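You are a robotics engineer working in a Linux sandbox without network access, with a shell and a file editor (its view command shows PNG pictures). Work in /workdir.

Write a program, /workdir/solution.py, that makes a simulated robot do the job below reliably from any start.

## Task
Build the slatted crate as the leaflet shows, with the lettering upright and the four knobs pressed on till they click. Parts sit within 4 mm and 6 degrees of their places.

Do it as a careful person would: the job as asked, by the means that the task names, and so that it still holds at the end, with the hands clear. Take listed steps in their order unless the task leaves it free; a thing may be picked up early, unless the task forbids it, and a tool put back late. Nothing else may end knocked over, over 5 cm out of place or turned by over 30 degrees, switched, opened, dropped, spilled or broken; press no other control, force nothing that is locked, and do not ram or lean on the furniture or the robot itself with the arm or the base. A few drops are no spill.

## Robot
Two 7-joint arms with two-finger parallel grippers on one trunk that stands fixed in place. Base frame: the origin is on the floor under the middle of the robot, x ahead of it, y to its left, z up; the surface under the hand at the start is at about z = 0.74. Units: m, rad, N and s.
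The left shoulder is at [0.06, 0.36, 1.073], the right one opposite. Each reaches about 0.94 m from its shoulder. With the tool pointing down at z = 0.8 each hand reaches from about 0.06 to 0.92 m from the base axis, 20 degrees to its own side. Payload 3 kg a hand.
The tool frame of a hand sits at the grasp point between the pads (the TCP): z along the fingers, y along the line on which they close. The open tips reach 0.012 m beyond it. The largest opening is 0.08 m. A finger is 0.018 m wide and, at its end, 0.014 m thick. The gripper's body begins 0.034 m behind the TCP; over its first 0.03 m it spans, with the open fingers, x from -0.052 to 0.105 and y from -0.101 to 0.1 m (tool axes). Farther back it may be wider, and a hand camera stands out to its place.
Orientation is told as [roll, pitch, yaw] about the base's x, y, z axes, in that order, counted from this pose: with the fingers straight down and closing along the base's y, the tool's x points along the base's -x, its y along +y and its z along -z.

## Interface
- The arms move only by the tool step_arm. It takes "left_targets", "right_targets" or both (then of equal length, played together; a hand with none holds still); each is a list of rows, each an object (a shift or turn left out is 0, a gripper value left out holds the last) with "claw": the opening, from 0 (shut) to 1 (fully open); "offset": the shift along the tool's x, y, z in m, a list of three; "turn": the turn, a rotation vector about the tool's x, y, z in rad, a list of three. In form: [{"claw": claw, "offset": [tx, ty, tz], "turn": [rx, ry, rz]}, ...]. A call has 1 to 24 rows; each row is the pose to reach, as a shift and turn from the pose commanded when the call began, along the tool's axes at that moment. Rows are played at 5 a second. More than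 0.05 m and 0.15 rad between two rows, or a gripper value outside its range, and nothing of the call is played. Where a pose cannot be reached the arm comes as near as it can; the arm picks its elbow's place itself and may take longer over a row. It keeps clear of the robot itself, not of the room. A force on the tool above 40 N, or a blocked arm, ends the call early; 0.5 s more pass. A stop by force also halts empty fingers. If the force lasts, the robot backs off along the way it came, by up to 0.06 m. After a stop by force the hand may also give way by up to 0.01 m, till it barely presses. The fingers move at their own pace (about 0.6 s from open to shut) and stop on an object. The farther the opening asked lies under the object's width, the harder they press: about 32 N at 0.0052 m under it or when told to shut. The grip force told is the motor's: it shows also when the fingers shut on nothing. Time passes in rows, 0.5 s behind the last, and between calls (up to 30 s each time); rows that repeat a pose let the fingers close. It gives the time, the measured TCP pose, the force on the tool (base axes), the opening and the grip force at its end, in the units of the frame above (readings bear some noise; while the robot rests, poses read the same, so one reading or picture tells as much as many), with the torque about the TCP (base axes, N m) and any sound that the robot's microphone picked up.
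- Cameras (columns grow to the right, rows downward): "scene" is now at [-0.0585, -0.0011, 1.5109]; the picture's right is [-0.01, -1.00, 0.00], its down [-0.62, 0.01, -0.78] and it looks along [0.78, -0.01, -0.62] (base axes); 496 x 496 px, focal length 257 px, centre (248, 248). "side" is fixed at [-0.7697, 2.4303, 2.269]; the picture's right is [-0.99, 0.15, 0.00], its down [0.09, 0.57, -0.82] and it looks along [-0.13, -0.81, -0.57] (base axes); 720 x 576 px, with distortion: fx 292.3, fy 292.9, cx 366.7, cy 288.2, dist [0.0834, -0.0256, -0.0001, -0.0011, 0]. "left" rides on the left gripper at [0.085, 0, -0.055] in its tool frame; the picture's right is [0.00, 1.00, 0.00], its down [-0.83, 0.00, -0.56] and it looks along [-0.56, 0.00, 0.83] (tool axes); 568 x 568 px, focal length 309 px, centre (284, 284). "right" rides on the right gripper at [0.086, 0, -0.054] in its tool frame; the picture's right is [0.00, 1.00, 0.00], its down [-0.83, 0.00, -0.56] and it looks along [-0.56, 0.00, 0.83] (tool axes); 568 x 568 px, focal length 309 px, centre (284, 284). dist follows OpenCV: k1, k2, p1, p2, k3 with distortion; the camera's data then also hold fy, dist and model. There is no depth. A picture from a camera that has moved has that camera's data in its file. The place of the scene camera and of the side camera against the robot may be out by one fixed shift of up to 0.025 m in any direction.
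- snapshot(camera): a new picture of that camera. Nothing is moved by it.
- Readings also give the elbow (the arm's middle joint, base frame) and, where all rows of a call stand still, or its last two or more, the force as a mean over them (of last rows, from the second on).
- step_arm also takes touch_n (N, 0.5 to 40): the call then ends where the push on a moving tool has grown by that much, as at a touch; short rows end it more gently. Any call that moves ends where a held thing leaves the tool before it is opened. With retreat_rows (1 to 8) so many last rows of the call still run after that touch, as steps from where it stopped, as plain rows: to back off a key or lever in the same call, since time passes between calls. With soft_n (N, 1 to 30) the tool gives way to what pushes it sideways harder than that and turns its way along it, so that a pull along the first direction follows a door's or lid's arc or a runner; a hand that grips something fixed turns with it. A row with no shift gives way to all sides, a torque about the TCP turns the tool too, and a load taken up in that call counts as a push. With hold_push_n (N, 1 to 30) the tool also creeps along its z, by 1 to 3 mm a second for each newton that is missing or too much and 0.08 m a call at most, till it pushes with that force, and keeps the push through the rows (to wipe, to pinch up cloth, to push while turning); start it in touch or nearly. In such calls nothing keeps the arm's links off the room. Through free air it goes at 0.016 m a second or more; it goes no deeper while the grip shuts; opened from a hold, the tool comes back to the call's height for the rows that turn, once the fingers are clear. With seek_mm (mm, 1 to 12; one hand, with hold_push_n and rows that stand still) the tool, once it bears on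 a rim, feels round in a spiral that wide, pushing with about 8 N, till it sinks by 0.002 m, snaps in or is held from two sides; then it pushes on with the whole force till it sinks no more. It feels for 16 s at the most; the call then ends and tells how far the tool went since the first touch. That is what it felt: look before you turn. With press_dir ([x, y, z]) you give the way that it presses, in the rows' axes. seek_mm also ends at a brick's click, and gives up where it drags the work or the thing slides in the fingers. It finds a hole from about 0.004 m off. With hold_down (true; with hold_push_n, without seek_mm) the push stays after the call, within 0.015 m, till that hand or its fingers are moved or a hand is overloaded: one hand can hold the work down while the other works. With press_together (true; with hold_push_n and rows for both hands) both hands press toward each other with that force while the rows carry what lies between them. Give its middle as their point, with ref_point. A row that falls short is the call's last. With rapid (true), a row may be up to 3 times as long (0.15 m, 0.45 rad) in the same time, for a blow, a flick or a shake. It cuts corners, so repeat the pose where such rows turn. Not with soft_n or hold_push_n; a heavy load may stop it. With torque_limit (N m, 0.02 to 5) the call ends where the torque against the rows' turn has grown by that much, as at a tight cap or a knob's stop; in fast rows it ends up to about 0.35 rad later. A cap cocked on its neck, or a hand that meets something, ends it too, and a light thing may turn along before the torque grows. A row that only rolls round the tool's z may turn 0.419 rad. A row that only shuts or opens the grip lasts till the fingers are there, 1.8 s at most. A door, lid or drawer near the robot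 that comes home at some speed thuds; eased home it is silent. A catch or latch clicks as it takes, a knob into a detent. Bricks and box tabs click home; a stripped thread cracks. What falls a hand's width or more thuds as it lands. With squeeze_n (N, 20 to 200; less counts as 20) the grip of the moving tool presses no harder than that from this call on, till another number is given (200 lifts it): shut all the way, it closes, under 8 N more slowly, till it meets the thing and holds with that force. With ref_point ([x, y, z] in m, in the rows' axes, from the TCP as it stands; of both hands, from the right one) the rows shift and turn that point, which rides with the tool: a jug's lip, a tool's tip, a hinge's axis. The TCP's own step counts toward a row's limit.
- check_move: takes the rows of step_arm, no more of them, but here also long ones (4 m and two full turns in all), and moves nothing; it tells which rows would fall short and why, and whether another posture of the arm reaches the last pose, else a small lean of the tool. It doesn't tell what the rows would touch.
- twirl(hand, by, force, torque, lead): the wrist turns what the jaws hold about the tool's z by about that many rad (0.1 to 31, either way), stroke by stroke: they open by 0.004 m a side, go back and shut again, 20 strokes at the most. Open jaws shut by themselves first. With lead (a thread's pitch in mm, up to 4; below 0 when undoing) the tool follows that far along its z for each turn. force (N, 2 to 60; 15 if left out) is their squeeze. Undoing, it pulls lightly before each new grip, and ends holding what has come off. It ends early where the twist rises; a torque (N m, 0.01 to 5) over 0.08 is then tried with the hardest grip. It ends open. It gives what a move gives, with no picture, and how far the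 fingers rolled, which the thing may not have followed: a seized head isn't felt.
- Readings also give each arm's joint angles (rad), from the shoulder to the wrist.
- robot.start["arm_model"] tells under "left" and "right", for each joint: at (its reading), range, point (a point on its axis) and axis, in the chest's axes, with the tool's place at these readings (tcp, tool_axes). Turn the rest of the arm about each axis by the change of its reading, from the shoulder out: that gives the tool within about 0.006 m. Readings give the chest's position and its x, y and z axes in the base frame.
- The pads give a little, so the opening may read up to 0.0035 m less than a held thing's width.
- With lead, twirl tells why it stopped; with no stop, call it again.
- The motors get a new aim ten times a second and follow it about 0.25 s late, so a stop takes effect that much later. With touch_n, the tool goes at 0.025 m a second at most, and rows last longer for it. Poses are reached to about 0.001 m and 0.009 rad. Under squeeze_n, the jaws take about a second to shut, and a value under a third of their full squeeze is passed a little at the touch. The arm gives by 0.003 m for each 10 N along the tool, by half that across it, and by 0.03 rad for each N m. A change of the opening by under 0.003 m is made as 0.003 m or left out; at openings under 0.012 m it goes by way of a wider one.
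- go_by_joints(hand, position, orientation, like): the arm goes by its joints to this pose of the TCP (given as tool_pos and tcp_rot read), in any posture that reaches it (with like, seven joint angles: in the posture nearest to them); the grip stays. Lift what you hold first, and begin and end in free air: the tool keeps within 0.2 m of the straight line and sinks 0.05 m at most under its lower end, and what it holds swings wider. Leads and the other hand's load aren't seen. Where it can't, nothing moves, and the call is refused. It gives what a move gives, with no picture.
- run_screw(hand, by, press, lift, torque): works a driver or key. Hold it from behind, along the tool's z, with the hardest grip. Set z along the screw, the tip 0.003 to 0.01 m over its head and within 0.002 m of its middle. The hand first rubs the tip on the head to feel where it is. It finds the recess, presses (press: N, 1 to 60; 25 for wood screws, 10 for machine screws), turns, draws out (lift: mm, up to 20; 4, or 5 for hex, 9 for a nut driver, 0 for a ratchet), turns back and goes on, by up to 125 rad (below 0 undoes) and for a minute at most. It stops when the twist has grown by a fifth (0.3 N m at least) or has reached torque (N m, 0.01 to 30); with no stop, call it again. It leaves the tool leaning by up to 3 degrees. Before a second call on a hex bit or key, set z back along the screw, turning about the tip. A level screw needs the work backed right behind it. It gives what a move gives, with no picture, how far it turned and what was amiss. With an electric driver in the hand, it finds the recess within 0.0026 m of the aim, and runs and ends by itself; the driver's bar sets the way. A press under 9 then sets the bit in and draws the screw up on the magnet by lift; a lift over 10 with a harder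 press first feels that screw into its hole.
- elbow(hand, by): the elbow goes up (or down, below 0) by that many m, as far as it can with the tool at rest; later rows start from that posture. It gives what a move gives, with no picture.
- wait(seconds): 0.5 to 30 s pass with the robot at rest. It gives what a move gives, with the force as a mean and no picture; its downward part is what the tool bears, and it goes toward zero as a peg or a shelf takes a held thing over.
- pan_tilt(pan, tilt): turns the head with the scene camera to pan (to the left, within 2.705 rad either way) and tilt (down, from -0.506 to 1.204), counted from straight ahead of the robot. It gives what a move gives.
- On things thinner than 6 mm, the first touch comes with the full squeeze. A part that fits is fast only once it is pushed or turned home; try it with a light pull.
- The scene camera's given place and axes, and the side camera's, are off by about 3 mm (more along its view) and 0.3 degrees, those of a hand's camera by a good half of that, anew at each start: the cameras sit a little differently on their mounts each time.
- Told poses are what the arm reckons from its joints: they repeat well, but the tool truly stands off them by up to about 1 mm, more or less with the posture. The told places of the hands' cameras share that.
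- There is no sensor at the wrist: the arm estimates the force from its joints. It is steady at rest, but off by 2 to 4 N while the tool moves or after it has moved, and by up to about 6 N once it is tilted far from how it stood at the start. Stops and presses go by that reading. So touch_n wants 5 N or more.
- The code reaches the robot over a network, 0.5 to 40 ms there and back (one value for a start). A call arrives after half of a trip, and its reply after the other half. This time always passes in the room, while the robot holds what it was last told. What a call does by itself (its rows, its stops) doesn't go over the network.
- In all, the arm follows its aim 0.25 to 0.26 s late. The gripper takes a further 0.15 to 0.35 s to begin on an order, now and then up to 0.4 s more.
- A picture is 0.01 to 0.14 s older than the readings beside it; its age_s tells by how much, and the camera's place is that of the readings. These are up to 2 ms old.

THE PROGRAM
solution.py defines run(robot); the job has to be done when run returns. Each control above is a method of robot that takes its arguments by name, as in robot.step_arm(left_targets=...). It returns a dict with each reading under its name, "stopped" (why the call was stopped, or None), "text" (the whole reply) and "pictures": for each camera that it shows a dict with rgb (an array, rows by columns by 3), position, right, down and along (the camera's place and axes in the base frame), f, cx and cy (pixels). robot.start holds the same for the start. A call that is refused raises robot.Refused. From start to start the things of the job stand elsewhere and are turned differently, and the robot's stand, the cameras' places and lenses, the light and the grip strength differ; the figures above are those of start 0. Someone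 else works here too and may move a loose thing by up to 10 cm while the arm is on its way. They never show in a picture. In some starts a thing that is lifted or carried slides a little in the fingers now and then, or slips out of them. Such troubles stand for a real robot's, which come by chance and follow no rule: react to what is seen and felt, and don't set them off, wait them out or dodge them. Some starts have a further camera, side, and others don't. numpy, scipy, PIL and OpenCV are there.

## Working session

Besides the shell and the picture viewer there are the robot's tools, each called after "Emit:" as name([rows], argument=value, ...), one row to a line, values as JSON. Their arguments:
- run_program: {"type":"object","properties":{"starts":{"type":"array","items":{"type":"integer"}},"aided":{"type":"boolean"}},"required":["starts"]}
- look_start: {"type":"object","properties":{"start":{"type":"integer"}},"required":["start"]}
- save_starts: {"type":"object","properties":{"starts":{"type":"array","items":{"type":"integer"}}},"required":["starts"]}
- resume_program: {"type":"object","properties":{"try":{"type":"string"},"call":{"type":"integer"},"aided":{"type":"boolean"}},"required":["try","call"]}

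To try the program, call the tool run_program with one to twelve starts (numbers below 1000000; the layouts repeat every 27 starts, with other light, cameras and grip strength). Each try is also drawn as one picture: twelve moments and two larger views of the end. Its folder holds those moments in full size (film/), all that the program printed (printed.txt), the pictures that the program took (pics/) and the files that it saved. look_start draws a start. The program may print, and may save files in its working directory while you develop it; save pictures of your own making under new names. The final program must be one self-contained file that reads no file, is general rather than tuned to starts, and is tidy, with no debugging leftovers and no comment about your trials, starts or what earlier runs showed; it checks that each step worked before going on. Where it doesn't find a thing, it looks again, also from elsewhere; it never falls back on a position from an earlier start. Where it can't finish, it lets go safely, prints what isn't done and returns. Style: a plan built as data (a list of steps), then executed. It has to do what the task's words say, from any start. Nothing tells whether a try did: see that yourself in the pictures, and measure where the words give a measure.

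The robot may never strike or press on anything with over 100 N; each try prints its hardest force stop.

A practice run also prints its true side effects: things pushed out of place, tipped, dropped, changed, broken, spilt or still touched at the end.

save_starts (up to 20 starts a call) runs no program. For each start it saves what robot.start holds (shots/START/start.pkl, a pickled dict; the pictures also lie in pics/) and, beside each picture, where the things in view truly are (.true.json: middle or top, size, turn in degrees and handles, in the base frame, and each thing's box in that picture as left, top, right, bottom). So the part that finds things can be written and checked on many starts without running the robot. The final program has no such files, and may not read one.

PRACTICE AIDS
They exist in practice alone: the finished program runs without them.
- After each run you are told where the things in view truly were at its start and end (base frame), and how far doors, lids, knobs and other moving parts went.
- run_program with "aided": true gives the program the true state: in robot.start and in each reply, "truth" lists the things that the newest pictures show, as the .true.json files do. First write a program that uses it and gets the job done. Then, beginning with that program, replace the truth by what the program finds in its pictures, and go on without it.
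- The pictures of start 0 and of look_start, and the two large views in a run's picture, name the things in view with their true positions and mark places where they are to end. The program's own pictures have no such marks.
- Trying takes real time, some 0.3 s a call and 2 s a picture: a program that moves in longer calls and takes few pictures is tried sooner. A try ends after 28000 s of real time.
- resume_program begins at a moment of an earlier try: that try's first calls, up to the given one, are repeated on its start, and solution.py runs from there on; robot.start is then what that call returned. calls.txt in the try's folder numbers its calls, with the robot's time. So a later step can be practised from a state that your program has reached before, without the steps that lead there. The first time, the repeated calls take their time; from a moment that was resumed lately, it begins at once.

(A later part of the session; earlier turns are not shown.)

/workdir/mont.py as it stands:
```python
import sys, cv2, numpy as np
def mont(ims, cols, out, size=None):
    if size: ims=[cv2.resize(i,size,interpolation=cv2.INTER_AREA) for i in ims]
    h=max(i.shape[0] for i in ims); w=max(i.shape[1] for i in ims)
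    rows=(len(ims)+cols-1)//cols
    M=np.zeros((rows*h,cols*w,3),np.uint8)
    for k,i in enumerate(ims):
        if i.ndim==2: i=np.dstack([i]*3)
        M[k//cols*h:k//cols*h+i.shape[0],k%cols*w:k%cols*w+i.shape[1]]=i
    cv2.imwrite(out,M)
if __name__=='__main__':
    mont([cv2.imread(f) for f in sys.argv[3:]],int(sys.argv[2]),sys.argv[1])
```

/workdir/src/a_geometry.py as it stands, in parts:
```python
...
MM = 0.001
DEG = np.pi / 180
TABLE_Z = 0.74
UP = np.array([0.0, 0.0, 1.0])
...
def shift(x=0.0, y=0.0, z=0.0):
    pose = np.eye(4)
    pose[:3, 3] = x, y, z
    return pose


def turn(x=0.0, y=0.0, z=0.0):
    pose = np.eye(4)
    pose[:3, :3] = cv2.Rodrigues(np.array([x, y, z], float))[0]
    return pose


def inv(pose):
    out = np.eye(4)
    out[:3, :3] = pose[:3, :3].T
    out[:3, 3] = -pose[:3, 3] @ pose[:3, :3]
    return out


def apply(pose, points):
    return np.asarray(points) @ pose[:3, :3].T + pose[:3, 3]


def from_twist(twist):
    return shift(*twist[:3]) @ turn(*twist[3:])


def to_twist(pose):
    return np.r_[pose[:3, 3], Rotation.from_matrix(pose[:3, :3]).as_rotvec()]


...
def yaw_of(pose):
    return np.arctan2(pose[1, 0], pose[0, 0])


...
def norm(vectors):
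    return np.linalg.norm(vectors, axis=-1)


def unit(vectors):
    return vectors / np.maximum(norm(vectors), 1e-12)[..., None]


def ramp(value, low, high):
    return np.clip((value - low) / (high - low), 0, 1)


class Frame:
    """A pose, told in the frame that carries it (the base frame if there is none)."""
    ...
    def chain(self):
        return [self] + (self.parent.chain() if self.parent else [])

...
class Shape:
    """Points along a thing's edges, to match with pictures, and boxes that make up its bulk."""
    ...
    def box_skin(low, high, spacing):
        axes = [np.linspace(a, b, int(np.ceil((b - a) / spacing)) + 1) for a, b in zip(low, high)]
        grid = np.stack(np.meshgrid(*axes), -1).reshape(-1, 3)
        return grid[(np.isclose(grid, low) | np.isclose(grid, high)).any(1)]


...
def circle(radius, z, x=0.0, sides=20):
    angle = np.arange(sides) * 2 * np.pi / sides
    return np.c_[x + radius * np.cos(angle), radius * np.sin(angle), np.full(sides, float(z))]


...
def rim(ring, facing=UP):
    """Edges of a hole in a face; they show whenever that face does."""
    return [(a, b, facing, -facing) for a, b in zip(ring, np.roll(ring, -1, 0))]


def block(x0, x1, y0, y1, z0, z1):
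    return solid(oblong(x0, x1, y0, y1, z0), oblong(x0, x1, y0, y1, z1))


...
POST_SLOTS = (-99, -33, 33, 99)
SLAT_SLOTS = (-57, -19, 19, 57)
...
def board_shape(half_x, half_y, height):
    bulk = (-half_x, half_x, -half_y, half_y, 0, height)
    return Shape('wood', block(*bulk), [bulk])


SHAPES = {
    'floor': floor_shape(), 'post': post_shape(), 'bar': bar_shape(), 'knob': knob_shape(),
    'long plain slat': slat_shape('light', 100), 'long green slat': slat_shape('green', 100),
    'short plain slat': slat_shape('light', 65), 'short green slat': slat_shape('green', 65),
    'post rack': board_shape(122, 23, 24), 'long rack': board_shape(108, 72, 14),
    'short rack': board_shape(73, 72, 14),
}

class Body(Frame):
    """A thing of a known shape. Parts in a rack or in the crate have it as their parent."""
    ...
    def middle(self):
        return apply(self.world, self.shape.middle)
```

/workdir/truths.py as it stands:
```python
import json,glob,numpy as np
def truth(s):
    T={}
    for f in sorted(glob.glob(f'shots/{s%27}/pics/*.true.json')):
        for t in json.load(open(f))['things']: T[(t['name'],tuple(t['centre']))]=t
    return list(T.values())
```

View /workdir/tmp/a.png

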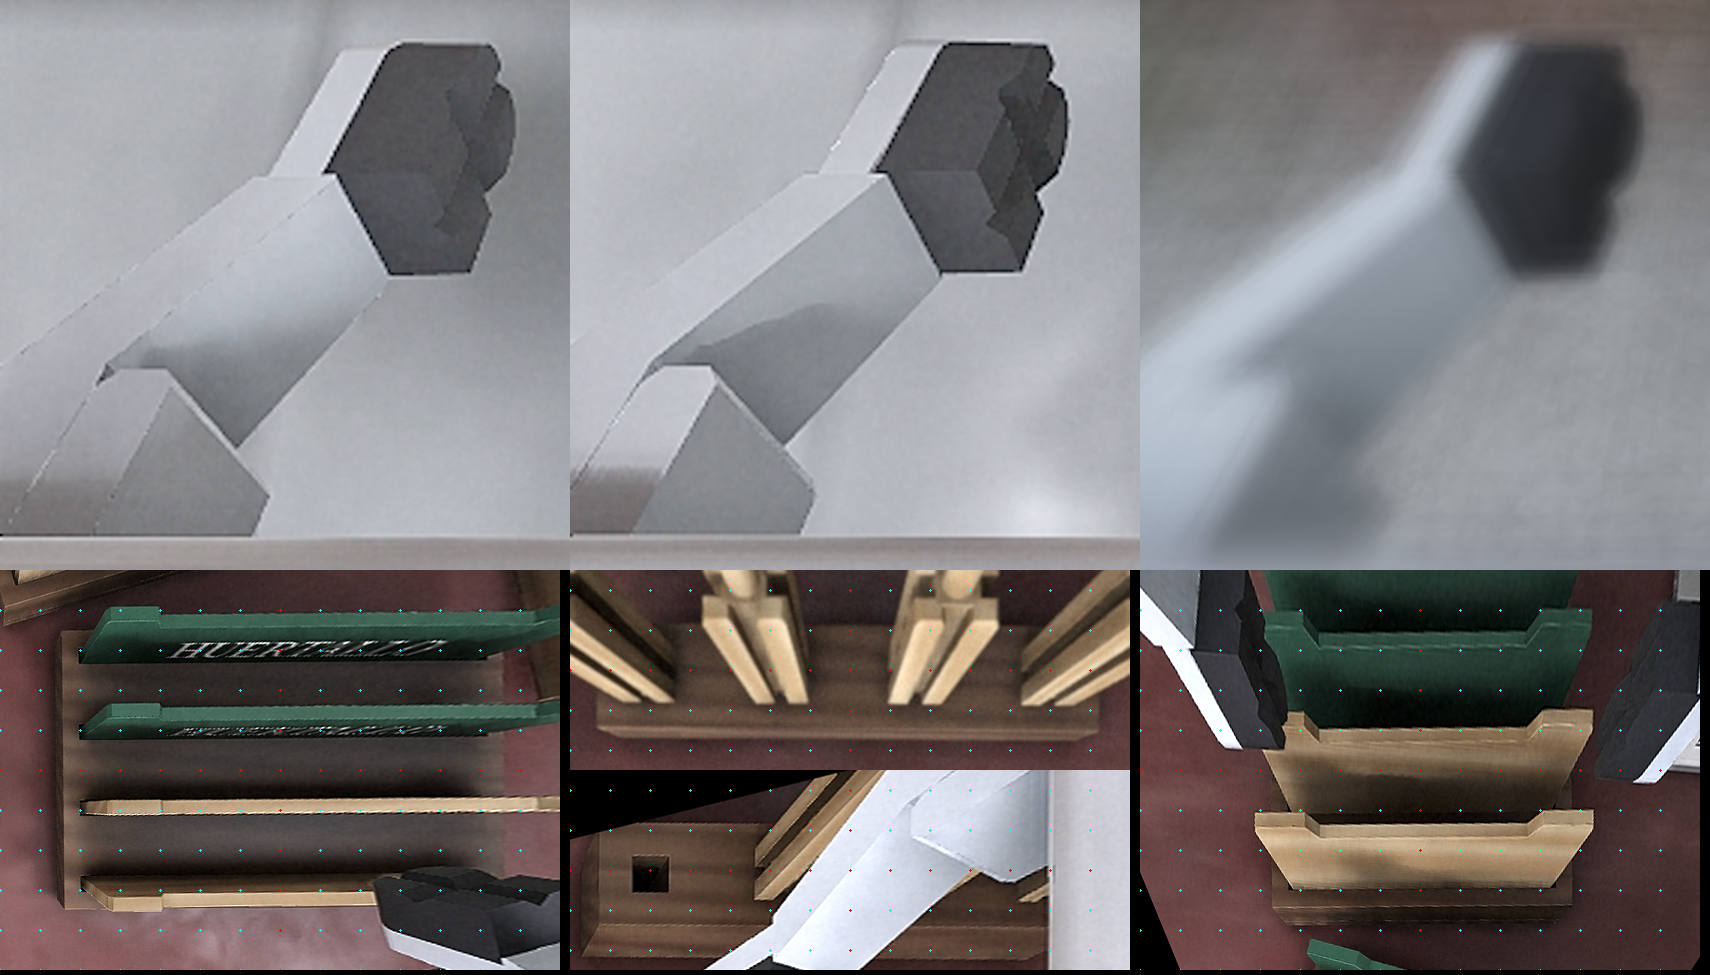

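```bash
cd /workdir; python3 - <<'E'
s=open('src/a_geometry.py').read()
s=s.replace("""SHAPES = {
""","""def leaflet_shape():
    \"\"\"A board that leans back on its stand; the origin is in the middle of its lower edge.\"\"\"
    steps = [(17.5 * i, 150, -210, 210, 0, 48 * (i + 1)) for i in range(6)]
    face = np.array([[0, 210, 2], [0, -210, 2], [104, -210, 286], [104, 210, 286]], float)
    return Shape('white', rim(face, np.array([-0.94, 0, 0.34])), steps, spacing=8.0)


def finger_shape():
    \"\"\"In the tool's axes, from the pad's face.\"\"\"
    edges = block(-8.7, 8.7, 0, 9.3, -7.2, 11.3)
    edges = [edge for edge in edges if max(edge[0][1], edge[1][1]) > 0]
    edges = [(a, b, -UP, UP) if a[1] == b[1] and (a[2] == b[2] < 0 or a[0] == b[0]) else (a, b, p, q)
             for a, b, p, q in edges]
    return Shape('white', edges, [(-9, 9, 0, 15, -7, 12), (-10, 10, 9, 21, -15, -7), (-11, 11, 12, 27, -34, -15)],
                 spacing=1.5)


SHAPES = {
""").replace("""    'post rack': board_shape(122, 23, 24), 'long rack': board_shape(108, 72, 14),
    'short rack': board_shape(73, 72, 14),
""","""    'post rack': board_shape(125, 26, 24), 'long rack': board_shape(110, 70, 16),
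    'short rack': board_shape(75, 70, 16), 'leaflet': leaflet_shape(), 'finger': finger_shape(),
    'palm': Shape('white', [], [(-19, 19, -101, 101, -60, -34), (-28, 28, -101, 101, -105, -60),
                                (-52, -18, -17, 17, -83, -43), (-44, 44, -90, 90, -150, -105),
                                (-46, 46, -46, 46, -285, -150)], spacing=5.0),
    'camera': Shape('white', [], [(75, 111, -13, 13, -84, -48), (55, 80, -6, 6, -88, -68),
                                  (28, 55, -6, 6, -100, -79)]),
""")
open('src/a_geometry.py','w').write(s)
E
cat > src/b_vision.py <<'E'


# ---------------------------------------------------------------- pictures

NOMINAL_MOUNT = shift(0.085, 0, -0.055) @ turn(y=-np.arctan2(85, 125)) @ turn(z=np.pi / 2)


def finger_bodies(tool, opening):
    return [Body('finger', turn(z=angle) @ shift(y=opening / 2), tool) for angle in (0, np.pi)]


def hand_bodies(tool, opening):
    return finger_bodies(tool, opening) + [Body('palm', np.eye(4), tool), Body('camera', np.eye(4), tool)]


class View:
    """A picture of a hand's camera, with a map for each colour that tells the things apart."""

    def __init__(self, picture, tool, mount, opening):
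        self.tool, self.mount = tool, mount
        self.focal, self.centre = picture['f'], np.array([picture['cx'], picture['cy']]) - 0.5
        self.own_hand = hand_bodies(tool, opening)[:3]
        rgb = np.asarray(picture['rgb'], np.float32)
        self.image = cv2.GaussianBlur(rgb, (0, 0), 0.7)
        self.clear = self.mask_without(self.own_hand)
        self.colours = self.sort_colours(rgb)

    @property
    def camera(self):
        return self.tool.pose @ self.mount.pose

    def project(self, points):
        local = apply(inv(self.camera), points)
        depth = np.maximum(local[..., 2], 1e-4)
        return local[..., :2] / depth[..., None] * self.focal + self.centre, depth

    @staticmethod
    def read(layer, pixels):
        """A layer's values at a 2-D array of pixel positions; zero outside the picture."""
        return cv2.remap(layer, np.clip(pixels, -9, 9999).astype(np.float32), None, cv2.INTER_LINEAR)

    def mask_without(self, bodies):
        mask = np.ones(self.image.shape[:2], np.uint8)
        for body in bodies:
            for box in body.shape.boxes:
                pixels, depth = self.project(apply(body.world, list(itertools.product(*box.T))))
                if depth.min() > 0.005:
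                    cv2.fillConvexPoly(mask, cv2.convexHull(np.clip(pixels, -9999, 9999).astype(np.int32)), 0)
        return cv2.erode(mask, np.ones((5, 5), np.uint8)).astype(np.float32)

    def sort_colours(self, rgb):
        """Colours are judged against the red table's, which cancels cast and exposure."""
        level = np.log(cv2.GaussianBlur(rgb, (0, 0), 1.2) + 6)
        red, warm, bright = level[..., 0] - level[..., 1], level[..., 1] - level[..., 2], level[..., 1]
        reddish = (red > 0.22) & (red - warm > 0.2)
        if reddish.sum() < 500:
            reddish = red - warm >= np.percentile(red - warm, 99)
        red = red / max(np.median(red[reddish]), 0.25)
        warm, bright = warm - np.median(warm[reddish]), bright - np.median(bright[reddish])
        tinted = ramp(warm, 0.06, 0.14)
        green = ramp(-red, 0.25, 0.6) * ramp(warm, 0.0, 0.08)
        wood = tinted * ramp(red, -0.2, 0.05)
        maps = {'green': green, 'wood': wood, 'light': wood * ramp(bright, 0.0, 0.45),
                'table': (1 - tinted) * ramp(red, 0.25, 0.5), 'part': np.maximum(green, wood),
                'white': (1 - tinted) * ramp(-red, -0.4, -0.2) * ramp(bright, 0.2, 0.6)}
        return {name: layer.astype(np.float32) for name, layer in maps.items()}

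    def hidden(self, points, blockers, owner=None):
        """Which points lie behind the blockers (or so near their outline that edges would mix)."""
        covered = np.zeros(len(points), bool)
        for body in blockers:
            to_body = inv(body.world)
            eye = apply(to_body, self.camera[:3, 3])
            rays = apply(to_body, points) - eye
            rays[np.abs(rays) < 1e-9] = 1e-9
            margin = -1.3 * MM if body is owner else 1.0 * MM
            low, high = body.shape.boxes[:, 0] - margin - eye, body.shape.boxes[:, 1] + margin - eye
            a, b = low[:, None] / rays, high[:, None] / rays
            enter, leave = np.minimum(a, b).max(2), np.maximum(a, b).min(2)
            covered |= ((enter < leave) & (leave > 0) & (enter < 1 - 2 * MM / norm(rays))).any(0)
        return covered

    def visible_edges(self, body, blockers):
        """Indices of the body's edge points that should show in this picture."""
        shape = body.shape
        towards = apply(inv(body.world), self.camera[:3, 3]) - shape.points
        front_a, front_b = (towards * shape.normal_a).sum(1) > 0, (towards * shape.normal_b).sum(1) > 0
        points = apply(body.world, shape.points)
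        pixels, _ = self.project(points)
        inside = ((pixels > 8) & (pixels < np.array(self.image.shape[1::-1]) - 9)).all(1)
        index = np.flatnonzero(((front_a != front_b) | (front_a & shape.sharp)) & inside)
        return index[~self.hidden(points[index], list(blockers) + self.own_hand, body)]

    def seek_edges(self, pixels, across, reach):
        """For each point: how far across lies the likeliest edge (pixels), and its contrast."""
        offsets = np.arange(-2 * reach - 1.5, 2 * reach + 1.6, 0.5)
        line = pixels[:, None] + offsets[:, None] * across[:, None]
        along = across[:, None, ::-1] * [1, -1]
        profile = sum(self.read(self.image, line + side * along) for side in (-1.5, 0, 1.5)) / 3
        slope = norm(profile[:, 2:] - profile[:, :-2])
        left, here, right = slope[:, :-2], slope[:, 1:-1], slope[:, 2:]
        place = offsets[2:-2] + 0.25 * (right - left) / np.maximum(2 * here - left - right, 1e-6)
        contrast = here / (norm(profile[:, 2:-2]) + 40) * ((here > left) & (here >= right))
        best = np.argmax(contrast / (contrast + 0.1) * np.exp(-0.5 * (offsets[2:-2] / reach) ** 2), 1)
        rows = np.arange(len(pixels))
        return np.clip(place[rows, best], -99, 99), contrast[rows, best]


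# ---------------------------------------------------------------- fitting shapes to pictures

def slack(moves, turns):
    """How far a pose may be off: mm along and degrees about each of its own axes."""
    return np.r_[np.broadcast_to(moves, 3) * MM, np.broadcast_to(turns, 3) * DEG]


def match_edges(view, body, index, reach):
    """Edge points, their misfit in pixels, its change as they move, their weight and contrast."""
    pose, camera = body.world, view.camera
    points = apply(pose, body.shape.points[index])
    pixels, depth = view.project(points)
    along = view.project(points + body.shape.steps[index] @ pose[:3, :3].T)[0] - pixels
    across = unit(along)[:, ::-1] * [1, -1]
    misfit, contrast = view.seek_edges(pixels, across, reach)
    change = np.c_[across * view.focal, -(across * (pixels - view.centre)).sum(1)] / depth[:, None]
    return points, misfit, change @ camera[:3, :3].T, np.minimum(norm(along) / 6, 1.5), contrast


def fit(views, bodies, free, blockers=(), reaches=(4, 2.5, 1.5, 1, 1)):
    """Moves the free frames ({frame: slack}) till the bodies' edges lie on those in the pictures."""
    column = {frame: slice(6 * i, 6 * i + 6) for i, frame in enumerate(free)}
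    begun = {frame: frame.pose for frame in free}
    stiffness = np.concatenate(list(free.values())) ** -2.0
    blockers = list(dict.fromkeys([*bodies, *blockers]))
    seen = []
    for stage, reach in enumerate(np.repeat(reaches, 2)):
        if stage % 6 == 0:
            seen = [(view, body, view.visible_edges(body, blockers)) for view in views for body in bodies]
        drift = np.concatenate([to_twist(inv(begun[frame]) @ frame.pose) for frame in free])
        normal, pull = np.diag(stiffness), -stiffness * drift
        for view, body, index in seen:
            if len(index) == 0:
                continue
            points, misfit, change, weight, contrast = match_edges(view, body, index, reach)
            weight = weight * ramp(contrast, 0.008, 0.06) / (1 + (misfit / (0.5 * reach)) ** 2) ** 2
            jacobian = np.zeros((len(index), len(pull)))
            movers = [(frame, frame.world, 1) for frame in body.chain()]
            for frame, pose, sign in movers + [(view.tool, view.tool.pose, -1), (view.mount, view.camera, -1)]:
                if frame in column:
                    lever = np.cross(points - pose[:3, 3], change)
                    jacobian[:, column[frame]] += sign * np.c_[change @ pose[:3, :3], lever @ pose[:3, :3]]
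            normal += jacobian.T @ (jacobian * weight[:, None])
            pull += jacobian.T @ (weight * misfit)
        step = np.linalg.solve(normal, pull)
        for frame in free:
            frame.pose = frame.pose @ from_twist(step[column[frame]])


def edge_support(views, bodies, blockers=()):
    """The share of the bodies' visible edges that the pictures show where they should be."""
    blockers = list(dict.fromkeys([*bodies, *blockers]))
    found, expected = 0.0, 1.0
    for view, body in itertools.product(views, bodies):
        index = view.visible_edges(body, blockers)
        if len(index):
            _, misfit, _, weight, contrast = match_edges(view, body, index, 1)
            found += (weight * (np.abs(misfit) < 1) * ramp(contrast, 0.01, 0.03)).sum()
            expected += weight.sum()
    return found / expected


def colour_support(views, body, blockers=()):
    """The share of the body's bulk that has its colour in the pictures; None if none of it shows."""
    shape = body.shape
    inner = np.vstack([Shape.box_skin(low + 1.5 * MM, high - 1.5 * MM, 6 * MM) for low, high in shape.boxes])
    points = apply(body.world, inner)
    others = [other for other in blockers if other is not body]
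    found = expected = 0.0
    for view in views:
        pixels = view.project(points)[0][None]
        shows = view.read(view.clear, pixels)[0] * ~view.hidden(points, others)
        found += (shows * view.read(view.colours[shape.colour.replace('light', 'wood')], pixels)[0]).sum()
        expected += shows.sum()
    return found / expected if expected > 0.08 * len(points) else None


# ---------------------------------------------------------------- finding things on the table

class Overview:
    """Several pictures laid over each other as seen from above, at any height over the table."""

    CELL = 3 * MM
    ORIGIN = np.array([0.36, -0.78])
    SIZE = (250, 540)

    def __init__(self, views):
        self.views, self.layers = views, {}
        self.places = np.stack(np.indices(self.SIZE), -1) * self.CELL + self.ORIGIN

    def readings(self, colour, height):
        """For each picture: its colour map at that height, and how much it counts at each place."""
        points = np.dstack([self.places, np.full(self.SIZE, height)])
        for view in self.views:
            pixels, _ = view.project(points)
            rays = view.camera[:3, 3] - points
            yield view.read(view.colours[colour], pixels), view.read(view.clear, pixels) / norm(rays) ** 4

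    def layer(self, colour, height):
        key = colour, round(height / MM)
        if key not in self.layers:
            values, weights = map(np.array, zip(*self.readings(colour, height)))
            self.layers[key] = ((values * weights).sum(0) / (weights.sum(0) + 1)).astype(np.float32)
        return self.layers[key]

    def pattern(self, bodies):
        """What the bodies look like from above: (colour, height, stencil) for each level."""
        centre = bodies[0].middle[:2]
        radius = max(norm(apply(body.world, body.shape.corners)[:, :2] - centre).max() for body in bodies)
        half = 3 * int(radius / self.CELL + 6) + 1
        tops = [(apply(body.world, list(itertools.product(*box.T))), body.shape.colour)
                for body in bodies for box in body.shape.boxes]
        label = np.zeros((2 * half + 1, 2 * half + 1), np.uint8)
        levels = []
        for corners, colour in sorted(tops, key=lambda top: top[0][:, 2].max()):
            height = corners[:, 2].max()
            level = next((old for old in levels if old[0] == colour and height - old[1] < 6 * MM), (colour, height))
            levels += [level] * (level not in levels)
            outline = np.round((corners[:, 1::-1] - centre[::-1]) / MM + half).astype(np.int32)
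            cv2.fillConvexPoly(label, cv2.convexHull(outline), levels.index(level) + 1)
        pattern = []
        for number, (colour, height) in enumerate(levels, 1):
            inside = label == number
            alike = np.isin(label, [i for i, level in enumerate(levels, 1) if level[0] == colour])
            if number == 1 and len(bodies) > 1:
                colour, inside, alike = 'part', label > 0, label > 0
            around = cv2.dilate(inside.astype(np.uint8), np.ones((21, 21), np.uint8)).astype(bool) & ~alike
            if inside.sum() > 60 and around.sum() > 60:
                pattern.append((colour, height, (inside / inside.sum() - around / around.sum()).astype(np.float32)))
        return pattern

    def find(self, bodies, turns, count=3, allowed=1.0):
        """The likeliest poses of bodies[0], with the rest riding on it, shifted and turned on the table."""
        pattern = self.pattern(bodies)
        best, best_turn = np.full(self.SIZE, -1.0), np.zeros(self.SIZE)
        for angle in turns:
            score = 0
            for colour, height, stencil in pattern:
                size = len(stencil)
                spin = cv2.getRotationMatrix2D((size // 2, size // 2), angle / DEG, 1)
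                kernel = cv2.resize(cv2.warpAffine(stencil, spin, (size, size)), (size // 3, size // 3),
                                    interpolation=cv2.INTER_AREA) * 9 / len(pattern)
                score = score + cv2.filter2D(self.layer(colour, height), -1, kernel, borderType=cv2.BORDER_CONSTANT)
            best_turn[score > best] = angle
            best = np.maximum(best, score)
        best = best * allowed
        centred = shift(*-bodies[0].middle[:2]) @ bodies[0].world
        found = []
        for _ in range(count):
            cell = np.unravel_index(np.argmax(best), self.SIZE)
            found.append((best[cell], shift(*self.places[cell]) @ turn(z=best_turn[cell]) @ centred))
            best[norm(self.places - self.places[cell]) < 20 * MM] = -1
        return found

    def table_top(self):
        """The corners of the table's top."""
        red = np.max([values * (weights > 5) for values, weights in self.readings('table', TABLE_Z)], 0)
        red = cv2.morphologyEx((red > 0.5).astype(np.uint8), cv2.MORPH_OPEN, np.ones((7, 7), np.uint8))
        return cv2.boxPoints(cv2.minAreaRect(self.places[red > 0].astype(np.float32)))
E
cat > load.py <<'E'
import glob,pickle,sys,types,time
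src=''.join(open(f).read() for f in sorted(glob.glob('/workdir/src/[a-y]_*.py')))
open('/workdir/tmp/sol.py','w').write(src); sys.path.insert(0,'/workdir/tmp')
from sol import *
import sol
from mont import mont
from truths import truth
np.set_printoptions(precision=2,suppress=True,linewidth=200)
def old_views(path):
    mounts={h:Frame(NOMINAL_MOUNT.copy()) for h in('left','right')}; V=[]
    for l in pickle.load(open(path+'/log.pkl','rb')):
        h=l['cam'];p=l['pic']
        if h not in mounts: continue
        C=np.eye(4);C[:3,:3]=Rotation.from_matrix(np.c_[p['right'],p['down'],p['along']]).as_matrix()
        T=C@inv(NOMINAL_MOUNT);T[:3,3]=l['state'][h+'_tool_pos']
        v=View(p,Frame(T),mounts[h],l['state'][h+'_grip_width']);v.h=h;V.append(v)
    return V,mounts
def draw(v,bodies,blockers=(),k=2,crop=False):
    im=cv2.resize(np.clip(v.image[:,:,::-1]*1.3,0,255).astype('u1'),None,fx=k,fy=k,interpolation=cv2.INTER_CUBIC); A=[]
    for b in bodies:
        i=v.visible_edges(b,list(dict.fromkeys([*bodies,*blockers])))
        if not len(i): continue
        P,m,_,w,c=match_edges(v,b,i,1)
        for q,mm,cc in zip(v.project(P)[0],m,c):
            A.append(q); cv2.circle(im,tuple(np.round(((q+.5)*k-.5)*16).astype(int)),12,(0,255,0) if abs(mm)<1 and cc>0.02 else (0,0,255),-1,cv2.LINE_AA,4)
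    if crop and A:
        A=np.array(A)*k;lo=np.maximum(A.min(0)-30,0).astype(int);hi=(A.max(0)+30).astype(int);im=im[lo[1]:hi[1],lo[0]:hi[0]]
    return np.ascontiguousarray(im[::-1,::-1])
E
cat > t1.py <<'E'
from load import *
def kit(kind):
    r=Body(kind,shift(0,0,TABLE_Z))
    if kind=='post rack': return [r]+[Body('post',shift(x*MM,0,0.024),r) for x in POST_SLOTS]
    if 'rack' in kind: return [r]+[Body(kind.split()[0]+c+'slat',shift(0,y*MM,0.026),r) for y,c in zip(SLAT_SLOTS,(' plain ',' plain ',' green ',' green '))]
    r.pose=shift(0,0,TABLE_Z-r.shape.low[2]); return [r]
def survey(V):
    O=Overview(V);B=[];out=[]
    for kind,turns,n in(('floor',range(0,180,3),1),('post rack',range(0,180,3),1),('long rack',range(0,360,3),1),('short rack',range(0,360,3),1),('bar',range(0,180,3),2),('knob',[0],4)):
        F=O.find(kit(kind),np.array(turns)*DEG,n+3)
        out.append(kind+' '+' '.join('%.2f(%.3f,%.3f,%d)'%(s,p[0,3],p[1,3],yaw_of(p)/DEG) for s,p in F[:n+1]))
        got=[]
        for s,p in F:
            if len(got)<n and all(norm(p[:2,3]-q[:2,3])>(0.05 if kind=='bar' else 0.02) for q in got):
                k=kit(kind);k[0].pose=p;B+=k;got.append(p)
    return O,B,out
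if __name__=='__main__':
  for s in(6,8,19,22,23,24):
    t=time.time();V,M=old_views(f'runs/010_start{s}')
    O,B,out=survey(V); print(s,'time',round(time.time()-t,1),O.table_top().ravel()); print(' | '.join(out))
    free={b:slack((10,10,0.3),(.1,.1,5)) for b in B if b.parent is None}
    free.update({m:slack(2,0.2) for m in M.values()}); free.update({v.tool:slack(0.4,0.05) for v in V})
    t=time.time();fit(V,B,free,reaches=(4,3,2,1.5,1,1,1))
    print('  fit',round(time.time()-t,1),[np.r_[(m.pose-NOMINAL_MOUNT)[:3,3]*1e3,to_twist(inv(NOMINAL_MOUNT)@m.pose)[3:]/DEG] for m in M.values()])
    e=[]
    for tt in truth(s):
        c=[b for b in B if b.kind in tt['name'] and (b.kind=='knob')==('knob' in tt['name'])]
        b=min(c,key=lambda b:norm(b.middle-tt['centre'])); e.append('%.1f/%.2f'%(norm(b.middle-tt['centre'])*1e3,edge_support(V,[b],B)))
    print('  ',*e)
    if s==24: mont([draw(V[i],B+V[i].own_hand[:2]) for i in(2,7)],2,'tmp/a.png',(1000,1000))
E
python3 t1.py
```

```text
6 time 7.3 [ 0.5   0.68  0.5  -0.58  0.99 -0.58  0.99  0.68]
floor 0.63(0.663,0.057,141) 0.52(0.648,0.042,141) | post rack 0.46(0.750,-0.237,72) 0.36(0.729,-0.297,72) | long rack 0.61(0.621,0.387,-78) 0.52(0.615,0.408,-75) | short rack 0.58(0.630,0.348,-78) 0.57(0.837,0.390,-78) | bar 0.72(0.633,-0.405,81) 0.65(0.900,-0.387,111) 0.60(0.630,-0.426,81) | knob 0.70(0.642,-0.276,0) 0.66(0.723,-0.441,0) 0.66(0.642,-0.210,0) 0.65(0.906,-0.240,0) 0.51(0.873,0.339,0)
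  fit 2.7 [array([ 1.45, -0.61,  1.75,  0.03,  0.04, -0.14]), array([-0.32,  0.56,  0.68, -0.08, -0.05, -0.11])]
   0.8/0.97 1.1/0.84 0.8/0.85 0.3/0.82 0.6/0.79 1.0/0.88 1.1/0.93 1.0/0.94 1.1/0.93 173.4/0.68 211.5/0.68 173.4/0.68 211.3/0.68 0.2/0.87 0.2/0.88 0.6/0.77
8 time 7.3 [ 0.5   0.68  0.5  -0.57  0.99 -0.57  0.99  0.68]
floor 0.64(0.687,0.039,84) 0.52(0.666,0.039,84) | post rack 0.40(0.759,-0.240,87) 0.34(0.759,-0.303,87) | long rack 0.61(0.636,0.399,-78) 0.51(0.639,0.378,-78) | short rack 0.58(0.642,0.366,-78) 0.55(0.627,0.435,-78) | bar 0.76(0.603,-0.306,96) 0.73(0.660,-0.267,90) 0.65(0.606,-0.327,96) | knob 0.68(0.519,-0.315,0) 0.66(0.573,-0.150,0) 0.64(0.672,-0.417,0) 0.64(0.549,-0.258,0) 0.57(0.846,0.297,0)
  fit 2.7 [array([ 0.38, -1.58,  1.56, -0.02,  0.07, -0.09]), array([ 0.37,  0.02, -1.69,  0.13,  0.18, -0.17])]
   0.8/0.96 0.6/0.79 0.9/0.67 2.0/0.41 3.2/0.43 0.9/0.92 0.5/0.92 0.3/0.94 0.5/0.93 141.9/0.78 179.0/0.78 144.7/0.81 182.6/0.81 1.3/0.82 0.9/0.87 0.8/0.66
19 time 7.1 [ 0.5   0.72  0.5  -0.53  0.99 -0.53  0.99  0.72]
floor 0.68(0.708,0.117,93) 0.55(0.687,0.114,93) | post rack 0.45(0.789,-0.201,90) 0.35(0.789,-0.267,90) | long rack 0.60(0.636,0.381,-84) 0.55(0.633,0.402,-84) | short rack 0.57(0.639,0.342,-84) 0.56(0.630,0.423,-84) | bar 0.70(0.615,-0.324,87) 0.63(0.618,-0.303,87) 0.60(0.615,-0.345,87) | knob 0.73(0.726,-0.282,0) 0.71(0.714,-0.345,0) 0.68(0.615,-0.171,0) 0.68(0.636,-0.066,0) 0.57(0.900,0.468,0)
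  fit 2.7 [array([ 0.78,  0.66, -2.48,  0.1 ,  0.12, -0.05]), array([ 0.39, -0.39, -1.21,  0.08, -0.02,  0.05])]
   1.0/0.98 1.0/0.91 1.1/0.88 1.2/0.84 1.3/0.86 0.8/0.92 0.7/0.97 1.2/0.98 1.1/0.98 211.3/0.76 243.5/0.76 202.1/0.74 234.8/0.74 1.7/0.97 1.8/0.70 0.9/0.79
22 time 7.2 [ 0.55  0.72  0.55 -0.53  1.04 -0.53  1.04  0.72]
floor 0.63(0.705,0.144,9) 0.56(0.684,0.141,9) | post rack 0.47(0.768,-0.255,90) 0.39(0.768,-0.189,90) | long rack 0.64(0.678,0.396,-105) 0.57(0.672,0.375,-105) | short rack 0.60(0.666,0.351,-105) 0.60(0.687,0.432,-105) | bar 0.70(0.651,-0.273,90) 0.61(0.651,-0.252,90) 0.61(0.714,-0.144,90) | knob 0.65(0.714,-0.414,0) 0.63(0.660,-0.057,0) 0.59(0.762,-0.021,0) 0.58(0.765,-0.090,0) 0.49(0.756,0.453,0)
  fit 2.6 [array([-0.17,  1.14,  0.84, -0.01, -0.01, -0.02]), array([-2.58,  1.82,  1.46,  0.07, -0.12,  0.07])]
   0.3/0.96 0.4/0.85 0.4/0.84 0.3/0.84 0.5/0.85 4.1/0.84 3.7/0.81 3.6/0.80 4.2/0.75 189.5/0.71 226.5/0.71 192.3/0.72 229.9/0.72 0.2/0.93 0.4/0.83 0.9/0.89
23 time 7.4 [ 0.5  -0.48  0.99 -0.48  0.99  0.77  0.5   0.77]
floor 0.66(0.687,0.186,87) 0.52(0.690,0.207,87) | post rack 0.42(0.795,-0.168,90) 0.34(0.795,-0.234,90) | long rack 0.61(0.636,0.483,-81) 0.52(0.633,0.504,-81) | short rack 0.56(0.642,0.447,-81) 0.56(0.630,0.522,-81) | bar 0.71(0.648,-0.327,96) 0.65(0.732,-0.225,84) 0.63(0.651,-0.348,96) | knob 0.72(0.594,-0.099,0) 0.69(0.546,-0.255,0) 0.67(0.669,-0.006,0) 0.67(0.642,-0.120,0) 0.52(0.912,0.489,0)
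  fit 2.7 [array([-0.47,  1.01,  3.8 ,  0.05,  0.06, -0.04]), array([-1.51,  0.51,  0.33,  0.02,  0.05, -0.39])]
   0.5/0.96 0.3/0.84 0.3/0.81 0.3/0.78 0.3/0.86 1.2/0.91 1.3/0.93 0.7/0.93 0.8/0.93 202.2/0.75 239.2/0.75 202.6/0.82 240.9/0.82 0.3/0.89 0.1/0.88 0.7/0.80
24 time 7.4 [ 0.5  -0.57  0.99 -0.57  0.99  0.67  0.5   0.67]
floor 0.70(0.660,0.048,96) 0.55(0.657,0.069,93) | post rack 0.50(0.795,-0.264,90) 0.37(0.795,-0.330,90) | long rack 0.61(0.633,0.399,-84) 0.51(0.630,0.420,-84) | short rack 0.55(0.627,0.438,-84) 0.55(0.639,0.351,-84) | bar 0.77(0.624,-0.249,96) 0.68(0.621,-0.228,96) 0.64(0.624,-0.270,96) | knob 0.77(0.549,-0.180,0) 0.75(0.606,-0.375,0) 0.69(0.675,-0.159,0) 0.57(0.825,0.339,0) 0.55(0.864,0.333,0)
  fit 2.6 [array([-0.69,  2.49, -3.16,  0.06,  0.08, -0.1 ]), array([ 1.03,  0.38,  0.91,  0.08,  0.01, -0.2 ])]
   0.9/0.98 0.4/0.76 0.4/0.80 0.4/0.84 0.4/0.86 0.9/0.85 0.6/0.94 0.9/0.95 0.7/0.91 148.8/0.72 187.0/0.72 155.0/0.75 191.6/0.75 0.7/0.87 0.4/0.89 193.2/0.82
```

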